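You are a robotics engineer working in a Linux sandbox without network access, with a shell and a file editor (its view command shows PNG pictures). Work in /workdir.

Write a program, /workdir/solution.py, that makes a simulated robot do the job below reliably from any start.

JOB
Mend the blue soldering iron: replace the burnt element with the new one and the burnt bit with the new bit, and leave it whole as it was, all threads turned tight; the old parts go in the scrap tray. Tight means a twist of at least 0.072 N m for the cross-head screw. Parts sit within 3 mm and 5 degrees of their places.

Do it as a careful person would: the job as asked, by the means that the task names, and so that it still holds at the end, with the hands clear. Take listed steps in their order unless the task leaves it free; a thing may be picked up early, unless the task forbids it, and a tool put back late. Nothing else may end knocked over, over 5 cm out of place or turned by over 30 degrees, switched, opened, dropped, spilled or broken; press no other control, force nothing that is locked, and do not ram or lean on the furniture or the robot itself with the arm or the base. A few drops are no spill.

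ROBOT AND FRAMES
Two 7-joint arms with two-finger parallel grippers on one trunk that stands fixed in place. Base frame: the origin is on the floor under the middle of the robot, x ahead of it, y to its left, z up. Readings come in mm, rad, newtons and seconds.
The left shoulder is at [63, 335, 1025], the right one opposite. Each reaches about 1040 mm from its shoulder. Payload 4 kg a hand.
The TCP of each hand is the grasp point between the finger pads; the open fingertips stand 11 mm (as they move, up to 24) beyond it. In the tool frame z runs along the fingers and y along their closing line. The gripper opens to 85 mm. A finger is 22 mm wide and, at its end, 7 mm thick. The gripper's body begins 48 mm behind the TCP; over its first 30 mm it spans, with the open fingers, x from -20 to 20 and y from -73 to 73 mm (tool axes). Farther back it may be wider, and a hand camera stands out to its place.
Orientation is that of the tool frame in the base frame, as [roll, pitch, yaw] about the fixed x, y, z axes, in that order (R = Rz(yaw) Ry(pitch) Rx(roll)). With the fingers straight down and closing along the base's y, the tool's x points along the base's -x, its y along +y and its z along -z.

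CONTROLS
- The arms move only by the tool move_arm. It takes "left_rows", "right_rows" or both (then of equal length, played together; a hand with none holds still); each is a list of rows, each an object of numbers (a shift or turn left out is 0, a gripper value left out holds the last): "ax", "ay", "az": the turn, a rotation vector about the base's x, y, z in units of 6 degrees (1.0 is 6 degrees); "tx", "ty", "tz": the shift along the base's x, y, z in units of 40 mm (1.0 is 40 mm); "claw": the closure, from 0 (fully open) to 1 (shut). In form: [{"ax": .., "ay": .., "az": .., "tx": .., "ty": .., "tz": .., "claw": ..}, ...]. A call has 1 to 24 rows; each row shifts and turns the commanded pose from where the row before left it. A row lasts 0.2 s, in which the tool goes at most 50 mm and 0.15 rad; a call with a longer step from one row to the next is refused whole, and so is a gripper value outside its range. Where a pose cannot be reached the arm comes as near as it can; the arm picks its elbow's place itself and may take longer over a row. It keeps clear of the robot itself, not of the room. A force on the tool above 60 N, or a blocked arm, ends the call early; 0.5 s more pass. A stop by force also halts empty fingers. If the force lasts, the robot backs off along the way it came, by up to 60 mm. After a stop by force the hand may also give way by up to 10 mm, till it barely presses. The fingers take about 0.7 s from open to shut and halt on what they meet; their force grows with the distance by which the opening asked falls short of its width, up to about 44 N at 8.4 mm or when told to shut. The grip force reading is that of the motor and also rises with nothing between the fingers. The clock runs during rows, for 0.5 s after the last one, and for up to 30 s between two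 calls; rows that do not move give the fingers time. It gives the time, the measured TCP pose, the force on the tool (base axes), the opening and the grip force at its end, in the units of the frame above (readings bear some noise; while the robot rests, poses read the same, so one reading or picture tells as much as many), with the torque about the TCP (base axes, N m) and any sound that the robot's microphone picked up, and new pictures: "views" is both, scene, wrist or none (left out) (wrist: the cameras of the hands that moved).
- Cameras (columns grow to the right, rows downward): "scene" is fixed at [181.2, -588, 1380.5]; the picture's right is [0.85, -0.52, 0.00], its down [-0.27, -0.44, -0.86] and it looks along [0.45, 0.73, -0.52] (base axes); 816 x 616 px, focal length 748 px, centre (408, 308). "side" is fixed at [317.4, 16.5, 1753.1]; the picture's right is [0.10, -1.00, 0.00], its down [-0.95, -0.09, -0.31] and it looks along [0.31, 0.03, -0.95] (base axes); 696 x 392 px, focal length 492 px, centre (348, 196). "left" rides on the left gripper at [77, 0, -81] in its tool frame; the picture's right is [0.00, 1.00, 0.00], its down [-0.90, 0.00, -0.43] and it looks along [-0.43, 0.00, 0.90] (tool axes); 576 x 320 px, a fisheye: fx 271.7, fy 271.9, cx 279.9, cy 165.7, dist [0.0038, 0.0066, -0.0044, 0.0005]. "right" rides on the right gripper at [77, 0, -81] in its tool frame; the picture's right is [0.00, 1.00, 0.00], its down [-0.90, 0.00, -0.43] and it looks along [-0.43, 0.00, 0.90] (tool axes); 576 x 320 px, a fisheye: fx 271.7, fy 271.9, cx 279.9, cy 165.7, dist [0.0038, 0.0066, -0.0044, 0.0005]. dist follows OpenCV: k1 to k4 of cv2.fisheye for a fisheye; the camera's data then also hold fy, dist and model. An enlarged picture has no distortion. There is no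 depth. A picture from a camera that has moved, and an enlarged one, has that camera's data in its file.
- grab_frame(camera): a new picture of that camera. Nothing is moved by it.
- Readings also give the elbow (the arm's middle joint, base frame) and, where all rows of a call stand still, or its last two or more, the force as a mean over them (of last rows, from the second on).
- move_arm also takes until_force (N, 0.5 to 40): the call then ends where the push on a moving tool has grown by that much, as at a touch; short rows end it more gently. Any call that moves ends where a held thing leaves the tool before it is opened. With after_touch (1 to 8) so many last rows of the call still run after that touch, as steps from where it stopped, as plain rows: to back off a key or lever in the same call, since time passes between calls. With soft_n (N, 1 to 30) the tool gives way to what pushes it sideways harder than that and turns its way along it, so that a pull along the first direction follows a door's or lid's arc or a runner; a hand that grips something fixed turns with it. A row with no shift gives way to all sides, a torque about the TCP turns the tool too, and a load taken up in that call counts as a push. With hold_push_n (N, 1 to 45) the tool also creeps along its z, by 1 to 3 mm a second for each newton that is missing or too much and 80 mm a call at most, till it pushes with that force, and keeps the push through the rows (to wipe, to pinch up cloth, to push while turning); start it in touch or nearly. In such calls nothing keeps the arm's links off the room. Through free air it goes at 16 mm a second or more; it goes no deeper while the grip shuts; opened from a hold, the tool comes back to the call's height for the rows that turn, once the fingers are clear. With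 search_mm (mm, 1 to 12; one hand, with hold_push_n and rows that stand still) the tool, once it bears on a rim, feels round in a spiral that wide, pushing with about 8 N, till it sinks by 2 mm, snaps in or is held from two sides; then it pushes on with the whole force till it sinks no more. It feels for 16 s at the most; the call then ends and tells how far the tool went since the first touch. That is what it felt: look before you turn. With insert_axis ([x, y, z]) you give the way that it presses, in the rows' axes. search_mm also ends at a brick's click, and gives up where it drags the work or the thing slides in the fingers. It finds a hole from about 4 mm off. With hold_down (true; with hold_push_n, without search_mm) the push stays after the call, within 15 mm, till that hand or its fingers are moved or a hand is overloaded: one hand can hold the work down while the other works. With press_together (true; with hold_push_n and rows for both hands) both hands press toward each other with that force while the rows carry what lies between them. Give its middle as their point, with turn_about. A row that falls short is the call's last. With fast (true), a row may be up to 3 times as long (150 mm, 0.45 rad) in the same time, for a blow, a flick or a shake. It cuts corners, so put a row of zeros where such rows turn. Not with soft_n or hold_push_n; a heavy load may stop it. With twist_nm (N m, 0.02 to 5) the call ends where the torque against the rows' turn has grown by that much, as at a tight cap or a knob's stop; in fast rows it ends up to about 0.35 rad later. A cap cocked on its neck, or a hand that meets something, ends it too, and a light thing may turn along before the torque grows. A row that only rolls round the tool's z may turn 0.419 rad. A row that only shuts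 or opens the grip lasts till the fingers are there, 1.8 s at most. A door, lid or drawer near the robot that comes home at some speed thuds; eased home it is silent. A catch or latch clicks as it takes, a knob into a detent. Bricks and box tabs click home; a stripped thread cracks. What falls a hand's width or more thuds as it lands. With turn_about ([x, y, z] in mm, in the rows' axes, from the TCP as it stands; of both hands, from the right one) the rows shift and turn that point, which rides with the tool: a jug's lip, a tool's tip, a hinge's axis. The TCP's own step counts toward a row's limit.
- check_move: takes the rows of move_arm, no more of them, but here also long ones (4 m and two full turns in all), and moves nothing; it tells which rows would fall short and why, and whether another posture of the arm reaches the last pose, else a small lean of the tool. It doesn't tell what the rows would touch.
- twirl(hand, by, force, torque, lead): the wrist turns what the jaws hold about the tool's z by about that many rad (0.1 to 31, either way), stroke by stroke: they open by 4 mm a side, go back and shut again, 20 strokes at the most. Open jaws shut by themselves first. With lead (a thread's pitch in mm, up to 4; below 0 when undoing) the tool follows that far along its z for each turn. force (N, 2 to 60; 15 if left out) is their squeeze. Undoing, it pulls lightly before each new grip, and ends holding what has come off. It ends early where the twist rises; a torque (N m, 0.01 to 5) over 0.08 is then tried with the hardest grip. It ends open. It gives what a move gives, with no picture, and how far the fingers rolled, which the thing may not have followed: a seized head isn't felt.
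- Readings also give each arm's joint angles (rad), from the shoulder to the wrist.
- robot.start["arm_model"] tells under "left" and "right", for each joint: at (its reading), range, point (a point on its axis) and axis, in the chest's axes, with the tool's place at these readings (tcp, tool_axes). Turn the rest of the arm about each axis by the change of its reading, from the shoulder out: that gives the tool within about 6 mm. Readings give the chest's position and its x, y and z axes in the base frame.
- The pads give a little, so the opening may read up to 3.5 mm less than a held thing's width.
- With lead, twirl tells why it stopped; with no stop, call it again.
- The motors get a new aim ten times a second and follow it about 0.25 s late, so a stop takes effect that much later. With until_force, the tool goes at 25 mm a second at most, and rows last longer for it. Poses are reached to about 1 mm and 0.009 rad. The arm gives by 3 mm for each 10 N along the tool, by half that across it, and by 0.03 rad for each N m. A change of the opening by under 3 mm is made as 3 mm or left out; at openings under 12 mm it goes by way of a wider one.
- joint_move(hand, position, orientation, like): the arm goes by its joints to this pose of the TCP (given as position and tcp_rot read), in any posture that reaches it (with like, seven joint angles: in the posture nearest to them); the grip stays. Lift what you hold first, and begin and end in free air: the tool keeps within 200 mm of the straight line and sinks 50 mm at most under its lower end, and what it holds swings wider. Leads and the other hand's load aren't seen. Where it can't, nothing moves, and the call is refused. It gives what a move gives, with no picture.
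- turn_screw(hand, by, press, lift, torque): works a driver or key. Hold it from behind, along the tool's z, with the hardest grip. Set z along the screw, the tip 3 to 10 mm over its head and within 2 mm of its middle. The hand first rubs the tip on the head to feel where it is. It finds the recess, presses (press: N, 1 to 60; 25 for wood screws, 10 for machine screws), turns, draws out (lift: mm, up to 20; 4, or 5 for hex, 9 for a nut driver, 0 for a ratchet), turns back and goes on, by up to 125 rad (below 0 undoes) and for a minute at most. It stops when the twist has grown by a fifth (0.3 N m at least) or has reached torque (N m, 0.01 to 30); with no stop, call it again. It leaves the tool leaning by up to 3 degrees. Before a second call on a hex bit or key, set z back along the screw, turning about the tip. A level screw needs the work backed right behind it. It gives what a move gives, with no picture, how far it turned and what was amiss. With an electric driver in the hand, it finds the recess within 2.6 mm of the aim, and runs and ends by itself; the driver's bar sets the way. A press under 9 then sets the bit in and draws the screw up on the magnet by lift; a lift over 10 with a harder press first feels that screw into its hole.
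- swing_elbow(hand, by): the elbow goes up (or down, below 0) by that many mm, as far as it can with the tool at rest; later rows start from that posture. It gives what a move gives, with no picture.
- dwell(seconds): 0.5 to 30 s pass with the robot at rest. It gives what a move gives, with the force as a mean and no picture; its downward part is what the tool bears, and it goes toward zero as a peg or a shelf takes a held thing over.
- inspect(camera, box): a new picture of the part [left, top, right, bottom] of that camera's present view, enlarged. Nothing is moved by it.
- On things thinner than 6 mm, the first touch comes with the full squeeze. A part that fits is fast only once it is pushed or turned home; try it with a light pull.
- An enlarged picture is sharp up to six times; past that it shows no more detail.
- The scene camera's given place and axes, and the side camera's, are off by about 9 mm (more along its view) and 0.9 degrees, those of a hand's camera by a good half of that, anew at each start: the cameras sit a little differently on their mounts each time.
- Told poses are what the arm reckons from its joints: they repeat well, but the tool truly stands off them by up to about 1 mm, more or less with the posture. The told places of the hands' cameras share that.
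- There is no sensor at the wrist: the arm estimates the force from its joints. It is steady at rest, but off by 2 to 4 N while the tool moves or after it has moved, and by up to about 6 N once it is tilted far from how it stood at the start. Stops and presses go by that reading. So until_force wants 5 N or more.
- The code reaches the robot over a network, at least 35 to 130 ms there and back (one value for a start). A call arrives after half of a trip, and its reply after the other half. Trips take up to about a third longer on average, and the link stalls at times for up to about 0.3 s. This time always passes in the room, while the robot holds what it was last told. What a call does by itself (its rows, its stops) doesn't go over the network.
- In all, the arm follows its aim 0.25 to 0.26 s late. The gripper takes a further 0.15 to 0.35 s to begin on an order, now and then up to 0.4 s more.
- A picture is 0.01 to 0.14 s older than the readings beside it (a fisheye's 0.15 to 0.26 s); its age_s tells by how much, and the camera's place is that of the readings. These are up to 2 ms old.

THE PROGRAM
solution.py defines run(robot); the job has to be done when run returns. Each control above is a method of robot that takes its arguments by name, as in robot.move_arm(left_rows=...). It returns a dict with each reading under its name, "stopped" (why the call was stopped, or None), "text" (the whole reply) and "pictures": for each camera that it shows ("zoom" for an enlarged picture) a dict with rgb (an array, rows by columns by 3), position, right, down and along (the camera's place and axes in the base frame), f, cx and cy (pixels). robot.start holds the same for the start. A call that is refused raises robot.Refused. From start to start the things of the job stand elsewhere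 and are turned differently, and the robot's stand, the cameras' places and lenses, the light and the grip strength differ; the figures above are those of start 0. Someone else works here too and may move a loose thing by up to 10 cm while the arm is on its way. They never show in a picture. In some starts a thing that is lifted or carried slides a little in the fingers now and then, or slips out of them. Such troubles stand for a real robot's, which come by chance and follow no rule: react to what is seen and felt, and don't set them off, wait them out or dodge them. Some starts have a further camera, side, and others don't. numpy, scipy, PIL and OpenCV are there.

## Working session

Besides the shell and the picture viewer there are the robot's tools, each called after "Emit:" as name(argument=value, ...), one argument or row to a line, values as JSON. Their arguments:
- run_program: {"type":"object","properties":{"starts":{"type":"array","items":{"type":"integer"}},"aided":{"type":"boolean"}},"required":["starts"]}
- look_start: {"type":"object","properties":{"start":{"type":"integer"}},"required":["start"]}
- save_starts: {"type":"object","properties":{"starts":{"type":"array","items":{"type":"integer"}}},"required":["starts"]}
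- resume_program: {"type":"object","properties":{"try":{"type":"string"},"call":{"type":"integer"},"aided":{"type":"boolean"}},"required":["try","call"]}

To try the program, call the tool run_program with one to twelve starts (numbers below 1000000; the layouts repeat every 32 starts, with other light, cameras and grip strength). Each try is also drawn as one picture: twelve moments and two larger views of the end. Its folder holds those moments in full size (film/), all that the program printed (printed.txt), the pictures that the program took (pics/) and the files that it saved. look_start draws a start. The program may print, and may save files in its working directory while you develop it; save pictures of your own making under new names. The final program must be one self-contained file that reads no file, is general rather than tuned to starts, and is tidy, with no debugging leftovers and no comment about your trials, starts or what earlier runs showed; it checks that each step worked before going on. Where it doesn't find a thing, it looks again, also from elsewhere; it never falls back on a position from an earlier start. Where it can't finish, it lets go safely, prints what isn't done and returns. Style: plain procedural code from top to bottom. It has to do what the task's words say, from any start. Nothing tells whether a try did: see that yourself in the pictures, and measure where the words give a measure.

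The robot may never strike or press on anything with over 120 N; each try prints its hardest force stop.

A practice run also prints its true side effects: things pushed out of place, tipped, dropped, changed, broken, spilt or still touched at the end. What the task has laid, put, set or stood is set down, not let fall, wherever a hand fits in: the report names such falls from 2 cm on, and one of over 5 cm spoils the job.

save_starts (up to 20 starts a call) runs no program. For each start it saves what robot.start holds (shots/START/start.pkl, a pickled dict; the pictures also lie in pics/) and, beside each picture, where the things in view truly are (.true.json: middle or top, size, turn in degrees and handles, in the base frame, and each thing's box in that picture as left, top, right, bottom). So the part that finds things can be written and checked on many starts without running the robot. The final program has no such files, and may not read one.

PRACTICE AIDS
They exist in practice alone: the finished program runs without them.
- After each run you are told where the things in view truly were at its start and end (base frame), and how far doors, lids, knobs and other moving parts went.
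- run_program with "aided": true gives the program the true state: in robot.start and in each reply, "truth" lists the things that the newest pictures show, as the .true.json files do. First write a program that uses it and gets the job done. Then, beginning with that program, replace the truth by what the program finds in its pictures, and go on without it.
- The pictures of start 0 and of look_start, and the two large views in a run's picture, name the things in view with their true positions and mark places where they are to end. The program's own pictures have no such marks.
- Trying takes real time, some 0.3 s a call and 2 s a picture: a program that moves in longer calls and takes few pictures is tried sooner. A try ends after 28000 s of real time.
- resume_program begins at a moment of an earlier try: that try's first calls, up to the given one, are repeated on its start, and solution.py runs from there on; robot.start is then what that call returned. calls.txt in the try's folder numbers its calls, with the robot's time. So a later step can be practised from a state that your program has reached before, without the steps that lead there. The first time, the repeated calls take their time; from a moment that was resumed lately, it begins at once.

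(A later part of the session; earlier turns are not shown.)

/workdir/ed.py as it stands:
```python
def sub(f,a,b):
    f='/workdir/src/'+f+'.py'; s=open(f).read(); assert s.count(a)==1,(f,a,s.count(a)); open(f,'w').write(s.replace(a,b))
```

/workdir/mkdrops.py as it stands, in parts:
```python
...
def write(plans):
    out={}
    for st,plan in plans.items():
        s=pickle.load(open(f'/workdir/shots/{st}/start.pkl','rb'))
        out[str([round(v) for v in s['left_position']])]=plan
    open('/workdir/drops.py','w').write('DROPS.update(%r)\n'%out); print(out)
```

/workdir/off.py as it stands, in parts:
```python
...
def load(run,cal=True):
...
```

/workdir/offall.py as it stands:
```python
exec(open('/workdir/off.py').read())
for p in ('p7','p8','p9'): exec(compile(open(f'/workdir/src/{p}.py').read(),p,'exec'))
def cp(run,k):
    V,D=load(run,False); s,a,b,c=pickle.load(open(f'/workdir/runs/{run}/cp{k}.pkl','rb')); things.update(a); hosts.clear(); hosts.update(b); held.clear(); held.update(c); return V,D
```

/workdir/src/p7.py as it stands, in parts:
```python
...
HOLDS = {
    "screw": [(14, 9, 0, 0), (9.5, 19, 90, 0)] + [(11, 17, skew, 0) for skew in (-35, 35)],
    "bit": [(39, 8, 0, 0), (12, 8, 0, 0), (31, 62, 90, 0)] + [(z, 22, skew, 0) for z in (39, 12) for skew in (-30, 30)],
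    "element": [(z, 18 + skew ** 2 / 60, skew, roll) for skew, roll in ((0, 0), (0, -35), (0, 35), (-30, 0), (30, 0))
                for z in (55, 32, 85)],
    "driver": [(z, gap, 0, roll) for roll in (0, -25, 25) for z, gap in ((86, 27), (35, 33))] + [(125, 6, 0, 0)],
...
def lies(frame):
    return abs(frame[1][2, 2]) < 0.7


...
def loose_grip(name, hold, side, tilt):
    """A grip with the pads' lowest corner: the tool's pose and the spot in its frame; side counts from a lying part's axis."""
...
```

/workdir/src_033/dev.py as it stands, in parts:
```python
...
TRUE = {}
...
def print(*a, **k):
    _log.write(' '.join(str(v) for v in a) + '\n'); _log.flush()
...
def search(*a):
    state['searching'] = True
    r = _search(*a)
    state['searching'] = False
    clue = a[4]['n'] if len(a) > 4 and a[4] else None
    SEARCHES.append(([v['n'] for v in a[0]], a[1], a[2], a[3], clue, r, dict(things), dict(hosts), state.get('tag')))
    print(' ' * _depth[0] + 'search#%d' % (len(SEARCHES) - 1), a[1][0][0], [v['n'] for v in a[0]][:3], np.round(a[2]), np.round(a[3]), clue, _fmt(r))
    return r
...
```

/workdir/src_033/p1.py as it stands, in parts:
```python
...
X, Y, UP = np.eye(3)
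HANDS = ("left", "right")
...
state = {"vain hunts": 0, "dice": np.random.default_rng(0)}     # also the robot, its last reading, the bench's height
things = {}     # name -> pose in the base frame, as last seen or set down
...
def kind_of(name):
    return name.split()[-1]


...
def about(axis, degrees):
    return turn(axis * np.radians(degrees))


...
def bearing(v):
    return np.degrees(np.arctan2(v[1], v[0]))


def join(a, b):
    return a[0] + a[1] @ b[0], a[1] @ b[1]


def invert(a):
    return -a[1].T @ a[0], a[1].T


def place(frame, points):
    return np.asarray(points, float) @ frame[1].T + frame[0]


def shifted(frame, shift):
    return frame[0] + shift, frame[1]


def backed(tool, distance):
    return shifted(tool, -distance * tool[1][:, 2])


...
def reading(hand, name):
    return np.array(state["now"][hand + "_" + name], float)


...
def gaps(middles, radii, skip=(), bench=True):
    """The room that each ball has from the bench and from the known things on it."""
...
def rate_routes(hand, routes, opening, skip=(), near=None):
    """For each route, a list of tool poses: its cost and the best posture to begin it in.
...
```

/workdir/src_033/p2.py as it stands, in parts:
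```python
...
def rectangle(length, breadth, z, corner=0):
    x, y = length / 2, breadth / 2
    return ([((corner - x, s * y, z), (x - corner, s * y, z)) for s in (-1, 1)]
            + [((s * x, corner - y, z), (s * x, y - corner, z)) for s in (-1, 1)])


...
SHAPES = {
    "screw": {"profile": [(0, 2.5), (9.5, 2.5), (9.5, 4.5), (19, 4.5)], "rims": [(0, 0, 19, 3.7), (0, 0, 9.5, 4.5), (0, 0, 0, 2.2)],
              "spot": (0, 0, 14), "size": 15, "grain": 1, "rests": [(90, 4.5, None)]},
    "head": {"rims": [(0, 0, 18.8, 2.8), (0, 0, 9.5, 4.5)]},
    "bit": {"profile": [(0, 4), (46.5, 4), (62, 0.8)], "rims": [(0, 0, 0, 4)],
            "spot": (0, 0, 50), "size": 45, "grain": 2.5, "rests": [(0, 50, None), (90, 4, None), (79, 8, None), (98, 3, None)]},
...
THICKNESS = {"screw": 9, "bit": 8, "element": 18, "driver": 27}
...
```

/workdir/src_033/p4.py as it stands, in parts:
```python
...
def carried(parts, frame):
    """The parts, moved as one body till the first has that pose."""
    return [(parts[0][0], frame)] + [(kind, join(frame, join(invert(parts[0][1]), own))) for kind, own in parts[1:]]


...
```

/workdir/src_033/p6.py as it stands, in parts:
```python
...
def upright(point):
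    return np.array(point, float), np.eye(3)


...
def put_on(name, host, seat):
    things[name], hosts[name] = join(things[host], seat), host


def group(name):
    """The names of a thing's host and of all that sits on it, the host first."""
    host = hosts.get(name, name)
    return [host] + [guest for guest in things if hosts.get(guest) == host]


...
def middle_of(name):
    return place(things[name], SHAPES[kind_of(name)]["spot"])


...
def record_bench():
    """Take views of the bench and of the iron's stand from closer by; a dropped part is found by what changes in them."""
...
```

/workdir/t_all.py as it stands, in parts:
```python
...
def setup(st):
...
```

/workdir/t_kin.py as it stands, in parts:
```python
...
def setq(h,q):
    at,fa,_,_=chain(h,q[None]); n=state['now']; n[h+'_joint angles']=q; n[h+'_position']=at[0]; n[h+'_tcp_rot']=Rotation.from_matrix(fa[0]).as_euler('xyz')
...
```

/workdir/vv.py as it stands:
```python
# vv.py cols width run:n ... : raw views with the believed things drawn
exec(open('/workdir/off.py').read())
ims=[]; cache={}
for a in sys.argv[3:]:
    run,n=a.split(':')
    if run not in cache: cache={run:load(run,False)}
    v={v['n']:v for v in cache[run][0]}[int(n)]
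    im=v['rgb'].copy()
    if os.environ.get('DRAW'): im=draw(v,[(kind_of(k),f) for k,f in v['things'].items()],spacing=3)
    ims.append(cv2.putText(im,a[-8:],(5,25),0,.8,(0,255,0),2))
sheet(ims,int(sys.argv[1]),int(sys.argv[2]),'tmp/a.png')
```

```bash
cd /workdir && python - <<'EOF'
from ed import sub
sub('p2','''    + [((x, -32, 0), (x, 32, 0), 27, -136) for x in (-10, 15, 40)]
    + [((x, -300, 0), (x, 140, 0), 30, top) for x, top in ((255, -75), (290, 0), (330, 125))],      # with the leaflet behind it
''','''    + [((x, -32, 0), (x, 32, 0), 27, -136) for x in (-10, 15, 40)],
    "leaflet": [((x, -300, 0), (x, 140, 0), 25, top) for x, top in ((25, 25), (37, 60), (57, 140), (100, 267))],
''')
sub('p2','''    "rack": [((-60, 0, 0), (60, 0, 0), 28, 22)],
    "spares": [((-50, 0, 0), (50, 0, 0), 28, 22)],
''','''    "rack": [((-55, 0, 0), (55, 0, 0), 24, 22)] + [(a, b, 7, 22) for a, b in rectangle(144, 34, 0)],
    "spares": [((-45, 0, 0), (45, 0, 0), 24, 22)] + [(a, b, 7, 22) for a, b in rectangle(124, 34, 0)],
''')
sub('p2','''    "pivot": {},
''','''    "leaflet": {},
    "pivot": {},
''')
sub('p4','unmoved + group("iron"), bench','unmoved + group("iron") + ["leaflet"], bench')
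sub('p6','''            put_on(guest, name, seat)
    record_bench()''','''            put_on(guest, name, seat)
    things["leaflet"] = upright((*things["iron"][0][:2] + (LEAFLET_GAP, 0), state["bench"]))
    record_bench()''')
sub('p6','''WORK_AREA = ''','''LEAFLET_GAP = 225       # the leaflet leans at least so far behind the iron
WORK_AREA = ''')
sub('p6','''    things.update(zip(names, [own for _, own in carried(parts, best[0])]))
    for hand''','''    things.update(zip(names, [own for _, own in carried(parts, best[0])]))
    beyond = np.clip(middle_of(name)[0] + 14 - things["leaflet"][0][0], 0, 50)
    things["leaflet"] = shifted(things["leaflet"], beyond * X)      # it cannot stand where the thing lies
    for hand''')
EOF
grep -n "def setup" -A22 t_all.py
```

```text
3:def setup(st):
4-    s=pickle.load(open(f'/workdir/shots/{st}/start.pkl','rb')); T={}
5-    for f in glob.glob(f'/workdir/shots/{st}/pics/*.true.json'):
6-        j=json.load(open(f)); j=j if isinstance(j,list) else j.get('things',j)
7-        for t in j: T[t['name']]=[t]
8-    state.clear(); things.clear(); hosts.clear(); held.clear()
9-    state.update(dice=np.random.default_rng(0),now=dict(s),arms=s['arm_model'],bench=740.,mounts={h:MOUNT for h in HANDS})
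10-    F=true_frames(T)
11-    if 'new element' not in F and 'new element' in T:
12-        t=T['new element'][0]; R=about(UP,t['yaw'])@about(Y,103.5); F['new element']=(np.array(t['centre'])-R[:,2]*49-UP*8,R)
13-    dice=np.random.default_rng(st); I=F['iron'][0]
14-    F.setdefault('rack',(np.array([dice.uniform(630,770),I[1]-dice.uniform(130,200),740]),about(UP,dice.uniform(-125,-50))))
15-    F.setdefault('spares',(np.array([dice.uniform(525,750),I[1]+dice.uniform(180,290),740]),about(UP,dice.uniform(-125,-50))))
16-    things.update(F)
17-    put_on('old element','iron',upright(ELEMENT_SEAT)); put_on('old bit','iron',upright(BIT_SEAT))
18-    for n in SCREWS: put_on(n,'iron',screw_seat(n,LOOSE))
19-    if 'spares' in things: put_on('new bit','spares',upright(SPARE_BIT_SEAT))
20-    for h in HANDS:
21-        c,p=rate_routes(h,[[(np.array([380, 430 * SIDE[h], state["bench"] + 380]), tool_axes(side, 10))] for side in (120,180,240)],85)
22-        state['now'][h+'_joint angles']=p[c.argmin()]
23-    return T
24-def step(name,host,seats,depth=0):
25-    if name not in things or host not in things: return '%s: n/a'%name[:7]
```

```bash
cd /workdir && python - <<'EOF'
s=open('t_all.py').read()
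s=s.replace("    things.update(F)\n","    things.update(F); things['leaflet']=upright((I[0]+LEAFLET_GAP,I[1],740))\n"); open('t_all.py','w').write(s)
EOF
cat > t_near2.py <<'EOF'
# reachability of a small part that lies or stands close to an obstacle
exec(open('/workdir/t_kin.py').read().split("def job(st)")[0])
def best_hold(name):
    kind=kind_of(name); holds,sides=HOLDS[kind],list(itertools.product((0,180),(0,25,45,62))); best=(999,)
    if not lies(things[name]): holds,sides=holds[:1],list(itertools.product(range(0,360,15),(45,62)))
    if 'loose_holds' in globals(): holds,sides=loose_holds(name)
    for hand,hold in itertools.product(HANDS,holds):
        tools=[loose_grip(name,hold,*s)[0] for s in sides]
        c=rate_routes(hand,[[backed(t,55),t,shifted(t,30*UP)] for t in tools],hold[1]+10,[name])[0]
        best=min(best,(c.min(),hold,sides[c.argmin()]))
        if best[0]<8: break
    return best
def job(a):
    st,kind,ob=a
    setup(st); out=[]; dice=np.random.default_rng(st+100)
    for h in HANDS: setq(h,reading(h,'joint angles'))
    name='lost '+kind; L=SHAPES[kind]['profile'][-1][0]; rad=THICKNESS[kind]/2
    if ob not in things: return []
    O=things[ob]; leaf=things['leaflet']
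    while len(out)<8:
        things['leaflet']=leaf
        stand=dice.random()<.2
        R=about(UP,dice.uniform(0,360))@about(Y,0 if stand else 90)
        if ob=='iron': m=place(O,(dice.uniform(-60,85),dice.uniform(-75,75),0))
        elif ob=='leaflet': m=place(O,(dice.uniform(-30,25),dice.uniform(-200,100),0))
        else: m=place(O,(dice.uniform(-120,120),dice.uniform(-100,100),0))
        m[2]=740+(L/2 if stand else rad); f=(m-R@(0,0,L/2),R); body=place(invert(O),place(f,np.linspace(0,L,12)[:,None]*UP))
        things.pop(name,0)
        if ob in('rack','spares','tray'):
            half={'rack':(80,25),'spares':(70,25),'tray':(80,60)}[ob]; d=np.linalg.norm(np.maximum(np.abs(body[:,:2])-half,0),axis=1).min()-rad
            if not 0<d<6: continue
        if ob=='iron':
            f=shifted(f,6*UP*(np.abs(body[:,:2]-(15,0))<(50,55)).all(1).any())
            if np.linalg.norm(np.maximum(np.abs(body[:,:2]-(32,0))-(11,19),0),axis=1).min()<rad: continue
        if gaps(place(f,np.linspace(0,L,12)[:,None]*UP),0,[ob],bench=False).min()<rad or m[0]<420: continue
        things[name]=f
        things['leaflet']=shifted(leaf,np.clip(middle_of(name)[0]+14-leaf[0][0],0,50)*X)
        out.append((kind,ob,best_hold(name),place(invert(O),m)[:2],bearing(R[:,2]@O[1]),stand,st))
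    return out
if __name__=='__main__':
  obs=sys.argv[2].split(',')
  with Pool(2) as P: R=sum(P.map(job,[(s,k,o) for k in sys.argv[1].split(',') for o in obs for s in (1,3,5,18)],1),[])
  for k in sys.argv[1].split(','):
   for o in obs:
    r=[x for x in R if x[:2]==(k,o)]; print(k,o,len(r),'ok',np.mean([x[2][0]<12 for x in r]))
    for x in r:
        if x[2][0]>=12: print('   ',x[6],x[3].round(),round(x[4]),'stands'*x[5],round(x[2][0]))
EOF
time python t_near2.py screw rack,tray,leaflet,iron
```

```text
screw rack 32 ok 0.8125
    1 [ 89. -27.] 86  23
    1 [ 96. -25.] 133  17
    18 [ 9. 34.] -162  35
    18 [-23. -32.] 167  18
    18 [-61.  30.] 0  40
    18 [-50.  33.] 175  36
screw tray 32 ok 0.96875
    5 [92.  8.] 72  25
screw leaflet 32 ok 0.375
    1 [ 13. -23.] 129  42
    1 [14.  4.] 81  42
    1 [ 19. -28.] 11  37
    1 [  6. -96.] 128  44
    1 [  7. -59.] -65  64
    1 [-17. -30.] -58  35
    3 [-14.  -2.] 37  41
    3 [-4. 22.] 158  18
    3 [21. -5.] 20  14
    5 [ 19. -38.] 74  42
    5 [ 1. 20.] 103  42
    5 [ 3. 36.] 178  42
    5 [ 10. -87.] 79  42
    5 [-11.   3.] -130  42
    18 [ -15. -135.] -22  19
    18 [ 7. 78.] 13  42
    18 [ -4. -17.] 154  27
    18 [15. -4.] -143  43
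    18 [   0. -161.] -48  30
    18 [-0.  2.] 94  42
screw iron 32 ok 0.59375
    1 [54. 14.] 129  104
    1 [ 11. -41.] 33  74
    3 [10. 36.] 158  75
    3 [ 30. -26.] 0 stands 102
    3 [ 31. -39.] 165  54
    5 [-46.   1.] -3  85
    5 [68.  6.] 74  40
    5 [ 56. -18.] -142  69
    18 [-20. -43.] -22  41
    18 [60. 23.] -143  40
    18 [-15.  33.] 0 stands 47
    18 [63. -4.] -55  31
    18 [51. 15.] 78  101
real	0m30.907s
user	0m56.558s
sys	0m0.488s
```

```bash
cd /workdir && python - <<'EOF'
import pickle,numpy as np
np.set_printoptions(precision=2,suppress=True,linewidth=200)
D=pickle.load(open('/workdir/runs/033_start13/D.pkl','rb'))
for n,name,t,r in D['moves']:
    if 254<=n<=290 or 540<=n<=550 or 592<=n<=600: print(n,name,t,r['left_position'],r['left_tcp_rot'],r['left_wrist_force'],r['left_moment'],r['left_gripper_width'],r['left_gripper_force'])
EOF
python vv.py 4 400 033_start13:263 033_start13:272 033_start13:279 033_start13:287 033_start13:530 033_start13:540 033_start13:550 033_start13:594 2>&1 | tail -1;  python - <<'EOF'
import pickle
D=pickle.load(open('/workdir/runs/033_start13/D.pkl','rb')); print([v['n'] for v in D['views'] if 250<v['n']<292 or 520<v['n']<600])
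EOF
```

```text
254 move_arm 573.6 [551.5, 118.4, 1059.4] [-3.14, 0.003, -2.984] [1.2, -1.1, -0.5] [-0.04, 0.03, -0.03] 32.0 22.0
255 move_arm 574.8 [551.8, 117.9, 1054.1] [-3.14, 0.005, -2.982] [0.8, -1.1, 5.3] [0.11, 0.2, 0.08] 32.0 22.0
256 move_arm 580.3 [553.9, 121.3, 1055.0] [3.141, 0.004, 1.73] [-1.8, 1.3, 7.0] [-0.05, 0.07, -0.24] 32.0 22.2
257 move_arm 581.1 [553.8, 120.3, 1054.9] [3.14, 0.0, 1.732] [-0.8, 0.3, 5.4] [0.18, 0.23, -0.24] 32.0 22.0
258 move_arm 582.0 [553.3, 119.4, 1065.9] [3.14, 0.003, 1.729] [0.3, -2.4, 0.0] [0.34, -0.06, -0.28] 32.0 22.4
259 move_arm 587.4 [552.5, 117.4, 1066.2] [-3.14, 0.004, -2.979] [1.6, -2.1, -0.8] [0.19, 0.04, -0.16] 32.0 22.2
261 move_arm 589.2 [552.1, 118.1, 1063.0] [-3.14, 0.004, -2.979] [1.8, -2.1, -1.8] [0.22, 0.03, -0.1] 32.0 21.7
262 move_arm 590.1 [551.4, 118.0, 1060.4] [-3.14, 0.004, -2.979] [0.7, -1.0, 0.8] [0.05, -0.03, -0.01] 32.0 21.5
263 move_arm 591.3 [551.0, 117.9, 1054.3] [-3.142, 0.007, -2.979] [0.2, 0.2, 4.9] [0.18, -0.04, 0.0] 31.6 22.6
264 move_arm 596.8 [553.4, 121.0, 1055.7] [3.14, 0.004, 1.733] [1.0, -1.2, 5.4] [0.18, 0.11, -0.06] 31.6 21.6
265 move_arm 597.6 [552.7, 121.1, 1067.4] [-3.14, 0.002, 1.731] [1.3, -0.2, 0.8] [0.05, 0.11, -0.16] 31.6 21.5
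266 move_arm 603.0 [551.5, 119.5, 1067.2] [3.141, 0.002, -2.977] [0.2, -0.4, -1.4] [0.01, -0.09, -0.1] 31.3 21.6
268 move_arm 604.9 [551.0, 117.2, 1059.5] [3.141, 0.004, -2.976] [0.3, -0.3, -1.1] [0.09, -0.08, -0.12] 31.3 22.2
269 move_arm 605.7 [550.9, 117.8, 1055.4] [3.141, 0.002, -2.976] [0.3, -0.7, -0.9] [0.07, -0.06, -0.01] 31.3 21.5
270 move_arm 607.0 [551.3, 117.5, 1050.7] [3.14, 0.004, -2.976] [-0.9, -0.2, 7.1] [0.19, 0.04, 0.1] 31.3 22.0
271 move_arm 612.4 [552.8, 120.6, 1051.3] [3.137, 0.003, 1.735] [-0.5, -0.7, 6.9] [0.07, -0.14, -0.02] 31.3 21.8
272 move_arm 613.2 [552.8, 120.6, 1051.3] [3.137, 0.003, 1.735] [-0.4, -0.8, 6.7] [0.07, -0.12, -0.02] 31.3 22.0
273 move_arm 614.1 [552.6, 120.5, 1062.2] [3.142, 0.003, 1.734] [1.4, -0.3, -0.8] [-0.24, 0.1, -0.09] 31.3 21.7
274 move_arm 619.5 [551.2, 117.1, 1062.8] [3.14, 0.004, -2.976] [-0.2, -0.5, -0.6] [-0.09, 0.01, -0.08] 31.3 22.0
276 move_arm 621.5 [551.1, 117.2, 1058.2] [3.14, 0.004, -2.976] [1.6, -1.5, -2.1] [0.07, 0.25, 0.03] 31.3 21.7
277 move_arm 622.3 [550.9, 116.9, 1057.1] [3.14, 0.004, -2.976] [2.5, -0.4, 0.5] [-0.07, 0.4, 0.05] 31.3 21.5
278 move_arm 623.2 [551.3, 118.4, 1055.6] [3.142, 0.004, -2.984] [0.5, -1.6, -1.0] [0.09, 0.03, -0.09] 31.3 22.1
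279 move_arm 624.5 [551.3, 118.0, 1052.2] [3.142, 0.004, -2.984] [-1.1, -0.1, 8.7] [0.04, 0.16, -0.04] 31.3 21.8
280 move_arm 630.0 [552.9, 120.8, 1050.3] [3.135, 0.003, 1.728] [2.4, 0.1, 6.4] [0.04, 0.29, -0.36] 34.3 20.7
281 move_arm 630.8 [553.2, 120.0, 1050.4] [3.135, 0.0, 1.729] [1.4, -0.4, 7.9] [0.37, 0.32, -0.34] 34.3 20.8
282 move_arm 631.8 [553.4, 120.0, 1062.7] [3.14, 0.001, 1.737] [-0.5, -0.3, 0.0] [0.01, -0.13, 0.07] 34.3 21.2
283 move_arm 637.2 [552.4, 117.7, 1062.6] [-3.141, 0.002, -2.977] [-0.4, -0.3, -1.2] [-0.01, -0.17, -0.03] 34.0 22.0
285 move_arm 639.0 [552.1, 118.5, 1058.8] [-3.141, 0.0, -2.976] [-0.9, -1.9, -1.4] [0.2, -0.26, 0.02] 34.0 21.2
286 move_arm 639.8 [552.0, 118.6, 1056.0] [-3.141, 0.002, -2.976] [-0.1, -1.6, 0.5] [0.15, -0.17, 0.06] 34.0 20.9
287 move_arm 641.0 [551.6, 118.1, 1051.5] [-3.141, 0.002, -2.976] [-0.5, -0.9, 7.3] [0.2, 0.03, -0.01] 34.0 21.4
288 move_arm 645.5 [554.1, 119.6, 1046.4] [3.14, 0.003, 1.098] [-0.3, -1.0, 0.6] [0.05, -0.09, -0.1] 0.0 17.7
289 move_arm 646.3 [554.1, 119.6, 1046.4] [3.14, 0.003, 1.098] [-0.3, -0.6, -0.3] [0.01, -0.13, -0.13] 0.0 17.5
290 joint_move 648.9 [379.5, 429.7, 1120.0] [3.138, -0.174, 1.047] [0.6, -1.6, 0.2] [0.09, -0.17, -0.02] 0.0 18.1
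540 move_arm 1191.9 [583.2, 97.7, 1066.9] [-3.14, 0.0, 3.051] [1.5, -1.9, 1.5] [0.25, 0.16, -0.01] 32.3 21.8
542 move_arm 1193.7 [584.0, 99.4, 1062.2] [-3.14, 0.0, 3.051] [0.6, -0.9, -0.9] [0.15, -0.01, 0.08] 32.3 21.8
543 move_arm 1194.6 [584.2, 99.4, 1060.6] [-3.14, 0.0, 3.051] [1.4, -0.1, -1.2] [0.02, 0.12, 0.14] 32.3 22.3
544 move_arm 1195.4 [583.5, 100.4, 1059.3] [-3.14, 0.0, 3.051] [0.5, -2.9, 0.5] [0.41, -0.01, 0.11] 32.3 22.3
545 move_arm 1196.7 [583.5, 99.9, 1054.3] [-3.14, 0.004, 3.051] [1.0, 0.0, 4.3] [0.08, 0.22, 0.12] 32.3 21.1
546 move_arm 1202.1 [587.4, 103.2, 1054.7] [3.14, 0.0, 1.475] [2.5, -1.6, 4.3] [0.2, 0.57, 0.04] 32.3 21.6
547 move_arm 1202.9 [587.3, 102.3, 1054.6] [3.14, -0.005, 1.477] [2.8, 0.1, 4.3] [0.18, 0.57, 0.02] 32.3 21.5
548 move_arm 1203.8 [587.0, 101.8, 1065.9] [-3.14, -0.002, 1.475] [1.9, -1.9, -1.7] [0.21, 0.21, 0.04] 32.3 21.6
549 move_arm 1209.2 [584.4, 99.9, 1065.5] [-3.138, 0.002, 3.049] [1.9, -2.3, -1.3] [0.24, 0.24, -0.06] 32.3 21.8
592 joint_move 1309.3 [466.4, 228.1, 960.0] [3.068, -0.892, -1.508] [1.1, -0.2, -0.3] [0.03, -0.03, -0.17] 60.5 0.0
593 joint_move 1311.8 [449.1, 62.5, 962.8] [3.126, -1.508, -1.541] [-1.1, 0.1, -1.5] [0.01, -0.26, -0.12] 60.5 0.1
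595 move_arm 1316.1 [450.3, -11.3, 954.7] [3.123, -1.508, -1.539] [0.8, 0.1, 0.4] [0.3, -0.19, -0.16] 60.5 0.1
596 move_arm 1317.8 [449.9, -11.0, 954.7] [3.123, -1.508, -1.541] [-1.1, 0.6, -0.6] [0.19, -0.17, -0.08] 33.7 22.2
597 move_arm 1319.2 [450.1, -11.1, 954.5] [3.122, -1.506, -1.539] [-0.4, -0.3, -0.7] [0.18, -0.25, 0.07] 33.7 21.6
598 move_arm 1320.5 [450.3, -11.1, 954.5] [3.124, -1.506, -1.541] [-0.9, 0.0, -0.9] [0.14, -0.3, 0.12] 33.7 21.9
599 joint_move 1322.3 [448.7, 44.3, 981.1] [-2.845, -1.402, -1.872] [0.5, -1.1, -1.0] [0.01, -0.4, -0.16] 0.0 17.1
600 move_arm 1323.1 [448.2, 43.2, 981.1] [-2.845, -1.403, -1.874] [-1.8, 0.8, 0.3] [0.17, -0.44, 0.16] 0.0 17.3
KeyError: 263
[252, 260, 267, 275, 284, 524, 533, 541, 550, 551, 552, 563, 565, 575, 583, 591, 594]
```

```bash
cd /workdir && python - <<'EOF'
import pickle,numpy as np,glob
for f in sorted(glob.glob('/workdir/runs/0[23]*/D.pkl')):
    D=pickle.load(open(f,'rb'))
    if 'moves' not in D: continue
    out=[]; cur=None
    for n,name,t,r in D['moves']:
        w=r['left_gripper_width']; on=r['left_gripper_force']>12 and 24<w<38
        if on:
            if cur is None: cur=[(n,w)]
            elif abs(w-cur[-1][1])>.25: cur.append((n,w))
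        elif cur is not None: out.append((cur,n,w)); cur=None
    if out: print(f.split('/')[-2])
    for cur,n,w in out: print('   ',cur[:12],'end',n,w)
EOF
grep -h "left the tool" runs/02*/log.txt runs/03*/log.txt | cut -c1-120
```

```text
025_start5
    [(72, 33.3), (105, 32.8)] end 147 60.8
    [(159, 32.8), (187, 32.3), (220, 32.0)] end 236 60.0
027_start1
    [(72, 33.1)] end 161 60.0
    [(179, 32.9), (250, 32.4)] end 281 60.4
    [(293, 32.4)] end 304 60.4
    [(332, 33.1)] end 344 60.4
    [(372, 33.1)] end 383 60.0
027_start3
    [(75, 33.2), (135, 32.8)] end 149 60.0
    [(161, 32.8), (172, 32.4), (182, 31.6), (223, 31.2)] end 438 60.8
    [(721, 32.8)] end 759 60.0
    [(789, 32.8), (796, 31.6)] end 819 60.8
    [(851, 33.2)] end 880 60.0
027_start5
    [(76, 33.3), (103, 32.8)] end 136 60.8
    [(148, 32.8), (208, 32.3)] end 238 60.5
    [(250, 32.3), (286, 32.0), (335, 31.7)] end 372 60.5
    [(385, 31.7)] end 532 0.0
028_start0
    [(74, 33.2), (81, 32.5), (125, 32.0), (142, 31.5)] end 156 60.5
    [(173, 31.5), (182, 31.2)] end 460 60.5
    [(1048, 33.2), (1089, 32.8), (1095, 32.5), (1100, 32.0), (1101, 31.5), (1108, 31.2)] end 1129 60.5
    [(1164, 33.2), (1171, 32.5), (1184, 32.0)] end 1200 60.0
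    [(1233, 32.8), (1244, 32.0), (1262, 31.5)] end 1269 60.5
028_start1
    [(73, 33.1)] end 173 60.0
    [(190, 32.9)] end 310 60.8
    [(322, 32.9), (343, 32.4)] end 366 60.4
    [(384, 32.4), (420, 31.9), (453, 31.6)] end 576 59.5
    [(844, 33.1)] end 957 60.0
    [(993, 33.1)] end 1038 60.0
    [(1072, 33.1)] end 1114 60.0
028_start2
    [(72, 33.2), (100, 32.4), (128, 32.0), (160, 31.6)] end 175 59.6
    [(189, 31.6), (213, 31.2)] end 444 60.4
028_start5
    [(76, 33.3), (126, 32.8)] end 180 60.8
    [(191, 32.8), (249, 32.3), (322, 32.0), (373, 31.7)] end 448 60.5
    [(712, 33.3), (758, 32.8), (817, 32.3), (824, 32.0), (851, 31.7)] end 945 60.5
    [(976, 33.3), (984, 32.8), (1005, 33.3), (1006, 32.8), (1014, 33.3), (1028, 33.6), (1088, 33.3), (1106, 32.8), (1125, 33.3), (1126, 32.8), (1182, 33.3), (1188, 32.8)] end 1217 60.0
    [(1246, 33.3), (1283, 33.6), (1329, 33.3), (1338, 32.8), (1354, 33.3), (1369, 33.6), (1393, 33.3), (1400, 32.3), (1408, 29.1), (1423, 29.6), (1454, 29.1), (1455, 30.1)] end 1482 60.5
029_start17
    [(77, 33.1), (140, 32.8), (252, 32.4), (312, 32.0), (335, 31.7)] end 405 59.6
    [(526, 29.5)] end 572 60.8
029_start27
    [(72, 33.1), (128, 32.8), (241, 32.4), (296, 32.0), (329, 31.6)] end 374 60.8
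029_start6
    [(78, 33.3), (141, 32.7), (265, 32.4), (343, 32.1)] end 396 59.7
030_start11
    [(87, 33.2), (139, 32.8), (239, 32.3), (282, 31.9), (325, 31.5)] end 422 60.1
030_start30
    [(111, 33.3), (252, 32.6), (373, 32.3)] end 437 59.8
030_start38
    [(72, 33.2), (135, 32.8), (226, 32.5), (269, 32.0), (314, 31.5)] end 425 59.5
    [(772, 33.2), (824, 32.8), (851, 32.5), (911, 32.0), (927, 31.5), (1060, 31.2), (1073, 31.5), (1080, 32.0), (1084, 31.5)] end 1104 60.0
030_start48
    [(74, 33.3), (146, 32.4), (189, 32.1), (251, 31.5), (425, 31.2)] end 435 60.3
    [(725, 32.7), (776, 31.5), (850, 31.2)] end 925 60.3
    [(958, 33.3), (962, 32.1), (984, 31.5), (1042, 31.2)] end 1140 60.3
031_start21
    [(146, 31.9)] end 496 59.6
031_start28
    [(94, 32.8), (101, 32.0), (152, 31.6), (185, 31.2)] end 426 60.4
031_start4
    [(132, 33.1), (287, 32.4), (332, 31.9), (377, 31.6)] end 480 60.8
031_start9
    [(928, 33.1), (1108, 32.4), (1172, 31.9), (1242, 33.1)] end 1269 60.5
032_start13
    [(874, 33.3), (913, 32.6), (973, 32.3), (986, 31.3), (990, 30.3), (999, 29.2)] end 1219 60.5
032_start18
    [(114, 33.2), (179, 32.8), (291, 32.4), (356, 32.0), (380, 31.6)] end 458 60.4
032_start26
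    [(185, 33.3), (209, 32.8), (219, 32.5), (249, 31.9), (299, 31.6), (318, 31.1)] end 526 60.5
032_start7
    [(3958, 33.6), (4084, 33.2)] end 4314 59.8
033_start13
    [(176, 32.6), (217, 32.3), (233, 32.0), (263, 31.6), (266, 31.3), (280, 34.3), (283, 34.0)] end 288 0.0
    [(401, 33.3), (496, 32.6), (515, 32.3)] end 569 60.5
    [(596, 33.7)] end 599 0.0
    [(679, 33.3), (690, 32.0)] end 724 59.8
    [(757, 33.3), (771, 32.3), (774, 32.0)] end 795 59.8
    [(824, 33.3), (830, 32.6)] end 860 59.5
033_start18
    [(147, 33.2), (207, 32.8), (316, 32.4), (377, 32.0), (424, 31.6)] end 501 60.4
033_start26
    [(236, 33.3), (283, 32.5), (317, 31.6), (389, 31.1)] end 589 60.5
033_start7
    [(181, 33.2), (264, 32.9), (358, 32.5), (391, 31.8), (422, 31.5)] end 534 59.5
   STOP 67 joint_move stopped (right hand): the held thing left the tool
   STOP 43 joint_move stopped (right hand): the held thing left the tool
   STOP 532 move_arm stopped in row 18 (left hand): the held thing left the tool
   STOP 469 joint_move stopped (right hand): the held thing left the tool
   STOP 65 joint_move stopped (right hand): the held thing left the tool
   STOP 440 joint_move stopped (right hand): the held thing left the tool
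   STOP 564 joint_move stopped (right hand): the held thing left the tool
   STOP 589 joint_move stopped (right hand): the held thing left the tool
   STOP 914 move_arm stopped in row 4 (left hand): the held thing left the tool
   STOP 931 move_arm stopped in row 3 (left hand): the held thing left the tool
   STOP 838 joint_move stopped (right hand): the held thing left the tool
   STOP 2878 move_arm stopped in row 7 (left hand): the held thing left the tool
   STOP 3672 move_arm stopped in row 1 (right hand): the held thing left the tool
   STOP 3692 move_arm stopped in row 1 (right hand): the held thing left the tool
   STOP 2151 move_arm stopped in row 1 (left hand): the held thing left the tool
   STOP 4270 move_arm stopped in row 6 (right hand): the held thing left the tool
   STOP 2934 move_arm stopped in row 1 (right hand): the held thing left the tool
   STOP 2945 move_arm stopped in row 1 (right hand): the held thing left the tool
   STOP 288 move_arm stopped in row 19 (left hand): the held thing left the tool
   STOP 599 joint_move stopped (left hand): the held thing left the tool
   STOP 125 move_arm stopped in row 9 (right hand): the held thing left the tool
```

```bash
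cd /workdir && python - <<'EOF'
import re,glob
for f in sorted(glob.glob('/workdir/runs/0[23]*/log.txt')):
    if f<'/workdir/runs/029': continue
    cur=None; out=[]
    for l in open(f):
        m=re.search(r'>drive \((\w+) screw,(-?1)\)',l)
        if m:
            cur=[m.group(1)] if m.group(2)=='1' else None; last=None
            if cur: out.append(cur)
        if not cur: continue
        m=re.search(r'watch +-> (\S+)',l)
        if m: h=float(m.group(1))
        m=re.search(r'spun.*M \[ *(\S+) +(\S+) +(\S+?) *\]',l)
        if m: mz=float(m.group(3))
        m=re.search(r'stroke.*TRUE \[\S+ \S+ (\S+)\].*yaw (\S+)',l)
        if m:
            y=float(m.group(2)); cur.append((h,None if last is None else round((y-last)%360),mz)); last=y
        if re.search(r'^drive +->',l): cur.append((h,'end',0))
    for c in out: print(f.split('/')[-2],c[0][:3],len(c)-2,'h0 %.1f'%c[1][0] if len(c)>1 else '',' '.join('%.1f:%s(%.1f)'%x for x in c[1:][-5:]))
EOF
```

```text
029_start17 fir 10 h0 -0.0 3.4:269(-0.2) 3.8:270(-0.1) 4.5:271(-0.1) 4.6:271(-0.0) 4.7:end(0.0)
029_start17 sec 8 h0 0.6 2.9:270(-0.0) 3.6:270(-0.1) 4.1:269(-0.1) 4.8:270(0.0) 5.1:end(0.0)
029_start17 thi 10 h0 -0.1 3.4:269(-0.0) 4.1:270(-0.1) 4.7:275(0.0) 4.8:273(-0.2) 5.2:end(0.0)
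029_start17 sec 1 h0 5.3 5.3:None(-0.1) 4.8:end(0.0)
029_start27 fir 9 h0 0.1 3.1:269(-0.2) 3.5:270(-0.1) 4.3:269(-0.1) 5.1:274(-0.1) 5.1:end(0.0)
029_start27 sec 8 h0 0.5 3.2:270(-0.1) 3.7:270(-0.0) 4.2:270(-0.1) 4.8:270(-0.1) 5.1:end(0.0)
029_start27 thi 9 h0 0.3 3.3:270(0.0) 3.9:270(-0.2) 4.5:270(-0.2) 5.0:274(-0.1) 5.5:end(0.0)
029_start6 fir 9 h0 -0.1 2.9:271(-0.3) 3.5:270(-0.1) 4.3:269(-0.1) 4.7:272(-0.3) 5.1:end(0.0)
029_start6 sec 9 h0 0.4 3.5:270(-0.0) 4.1:270(-0.2) 4.7:269(-0.2) 5.3:277(-0.3) 5.5:end(0.0)
029_start6 thi 9 h0 0.3 3.1:269(-0.2) 3.8:270(0.0) 4.4:270(-0.3) 4.9:273(-0.1) 5.2:end(0.0)
030_start11 fir 10 h0 0.2 3.7:269(-0.2) 4.5:270(-0.2) 5.0:272(-0.1) 5.2:275(-0.1) 5.3:end(0.0)
030_start11 sec 10 h0 0.5 4.0:270(-0.1) 4.6:269(-0.1) 5.0:275(-0.2) 5.0:269(-0.1) 5.5:end(0.0)
030_start11 thi 10 h0 0.4 3.8:270(-0.2) 4.5:270(-0.1) 5.0:273(-0.0) 5.2:270(-0.2) 5.0:end(0.0)
030_start30 fir 10 h0 -0.0 3.6:269(0.1) 4.4:270(0.2) 4.9:263(0.2) 5.6:281(0.1) 5.1:end(0.0)
030_start30 sec 10 h0 0.4 4.3:270(0.2) 4.8:270(0.1) 5.5:274(0.1) 5.2:270(0.1) 5.3:end(0.0)
030_start30 thi 10 h0 0.3 3.8:270(0.1) 4.4:270(-0.1) 5.0:273(0.2) 5.4:271(0.1) 5.2:end(0.0)
030_start38 fir 11 h0 0.3 4.3:270(0.1) 4.8:274(0.0) 4.9:269(0.0) 4.7:268(0.1) 4.9:end(0.0)
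030_start38 sec 10 h0 0.1 3.8:269(0.1) 4.3:269(0.2) 4.9:270(0.1) 4.8:276(0.0) 4.8:end(0.0)
030_start38 thi 10 h0 0.5 3.9:269(0.1) 4.5:270(0.1) 5.0:273(0.1) 5.0:284(0.1) 5.4:end(0.0)
030_start48 fir 11 h0 -0.0 4.2:269(0.0) 4.8:272(0.1) 5.3:261(0.0) 5.1:286(0.0) 4.8:end(0.0)
030_start48 sec 11 h0 -0.2 4.3:270(0.0) 4.9:277(-0.0) 4.6:267(0.1) 5.0:269(0.2) 4.8:end(0.0)
030_start48 thi 10 h0 0.2 3.7:270(0.1) 4.3:270(0.1) 5.0:274(0.1) 5.3:271(0.2) 5.3:end(0.0)
031_start21 fir 10 h0 -0.0 3.8:270(0.0) 4.4:270(-0.1) 4.9:272(0.0) 4.7:271(0.0) 4.9:end(0.0)
031_start21 sec 10 h0 0.0 4.0:270(0.0) 4.1:270(-0.0) 4.7:274(-0.0) 5.0:273(-0.1) 4.6:end(0.0)
031_start21 thi 11 h0 0.2 4.3:270(-0.2) 4.9:272(0.0) 4.8:268(0.1) 4.8:270(-0.0) 4.7:end(0.0)
031_start28 fir 10 h0 0.1 3.7:270(0.0) 4.2:270(-0.1) 4.9:272(-0.1) 4.5:282(-0.1) 4.8:end(0.0)
031_start28 sec 10 h0 0.2 3.8:270(0.1) 4.2:270(0.1) 4.9:273(0.0) 5.2:270(-0.1) 5.3:end(0.0)
031_start28 thi 10 h0 0.5 3.9:269(0.0) 4.6:271(0.1) 5.3:275(0.2) 5.2:264(0.1) 5.2:end(0.0)
031_start4 fir 10 h0 0.2 3.7:270(0.1) 4.2:270(0.2) 4.8:271(0.2) 5.1:275(0.1) 5.0:end(0.0)
031_start4 sec 10 h0 0.4 3.9:269(0.1) 4.6:270(0.1) 5.2:271(0.1) 4.7:261(0.1) 4.8:end(0.0)
031_start4 thi 10 h0 0.3 4.1:270(0.0) 4.6:269(0.1) 5.1:267(0.0) 5.6:272(0.0) 5.3:end(0.0)
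031_start9 fir 10 h0 0.3 3.8:269(0.2) 4.3:270(0.2) 4.9:273(0.1) 5.3:277(0.1) 5.3:end(0.0)
031_start9 sec 10 h0 0.7 4.2:270(0.1) 4.7:270(0.3) 5.3:274(0.3) 5.2:271(0.2) 5.2:end(0.0)
031_start9 thi 10 h0 0.3 3.9:270(0.2) 4.5:270(0.2) 5.1:253(0.2) 5.0:6(-0.9) 5.3:end(0.0)
032_start13 fir 10 h0 0.2 3.9:271(-0.1) 4.3:269(-0.1) 5.0:273(-0.2) 5.3:286(-0.1) 5.3:end(0.0)
032_start13 sec 10 h0 0.3 3.7:270(-0.1) 4.5:270(-0.1) 4.8:274(-0.2) 5.0:271(-0.1) 5.0:end(0.0)
032_start13 thi 10 h0 0.5 4.3:270(-0.1) 4.7:270(-0.3) 5.4:275(-0.2) 5.4:269(-0.1) 5.7:end(0.0)
032_start18 fir 10 h0 0.2 3.7:270(0.0) 4.4:270(0.1) 4.9:274(-0.0) 5.1:274(0.0) 5.4:end(0.0)
032_start18 sec 10 h0 0.3 3.9:270(0.0) 4.4:269(0.1) 5.0:274(-0.1) 5.2:263(0.0) 5.1:end(0.0)
032_start18 thi 10 h0 0.3 3.8:270(0.0) 4.5:270(0.1) 5.1:273(0.1) 5.3:268(0.1) 5.5:end(0.0)
032_start26 fir 10 h0 0.1 3.8:271(0.1) 4.4:271(0.1) 5.0:270(-0.0) 4.7:270(0.0) 4.7:end(0.0)
032_start26 sec 10 h0 0.2 3.9:270(0.1) 4.3:270(0.0) 5.0:273(0.2) 4.7:271(-0.1) 5.0:end(0.0)
032_start26 thi 10 h0 0.3 3.9:269(-0.1) 4.3:271(-0.1) 5.1:277(-0.1) 5.4:259(-0.1) 5.3:end(0.0)
032_start7 fir 10 h0 0.2 3.8:270(-0.1) 4.4:270(0.1) 5.1:287(-0.0) 4.7:281(-0.0) 5.1:end(0.0)
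032_start7 sec 11 h0 0.2 4.0:271(0.1) 4.7:272(0.1) 4.5:270(0.1) 4.7:271(0.1) 4.5:end(0.0)
032_start7 thi 11 h0 0.3 4.3:271(0.0) 4.8:276(0.1) 5.3:268(0.0) 5.0:264(-0.1) 4.9:end(0.0)
033_start13 fir 9 h0 -0.0 2.9:269(-0.1) 3.6:269(-0.2) 4.2:270(-0.1) 4.7:206(-0.0) 4.9:3(-0.4)
033_start13 fir 2 h0 5.0 5.0:None(-0.1) 5.0:270(-0.1) 5.1:end(0.0)
033_start13 sec 9 h0 0.7 3.6:270(-0.2) 4.1:267(-0.1) 4.8:269(-0.2) 5.3:280(-0.1) 5.6:14(0.0)
033_start13 sec -1  
033_start13 sec -1  
033_start13 sec -1  
033_start13 sec -1  
033_start18 fir 11 h0 0.2 4.3:270(0.1) 4.8:274(0.1) 4.9:268(0.1) 4.6:272(0.1) 4.8:end(0.0)
033_start18 sec 10 h0 0.4 3.8:270(0.1) 4.6:270(0.1) 5.2:271(0.0) 5.0:276(-0.0) 5.3:end(0.0)
033_start18 thi 10 h0 0.3 4.1:269(0.1) 4.7:270(-0.1) 5.3:272(0.1) 5.4:277(-0.0) 5.2:end(0.0)
033_start26 fir 11 h0 -0.1 4.0:268(-0.0) 4.6:271(0.1) 4.5:274(0.1) 4.7:272(0.0) 4.7:end(0.0)
033_start26 sec 10 h0 0.3 3.7:270(-0.1) 4.3:269(-0.0) 5.1:274(-0.0) 4.9:266(0.1) 5.1:end(0.0)
033_start26 thi 10 h0 0.3 3.9:271(0.1) 4.3:269(0.2) 4.9:272(-0.0) 5.2:269(0.0) 5.4:end(0.0)
033_start7 fir 10 h0 -0.0 3.7:271(0.0) 4.2:269(-0.0) 4.8:274(-0.0) 5.0:278(0.0) 5.3:end(0.0)
033_start7 sec 10 h0 0.7 4.1:270(-0.1) 4.9:269(0.0) 5.5:271(0.0) 5.5:269(0.0) 5.4:end(0.0)
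033_start7 thi 11 h0 0.2 4.1:270(0.1) 4.7:264(0.1) 4.7:281(0.1) 4.6:269(0.1) 4.8:end(0.0)
```

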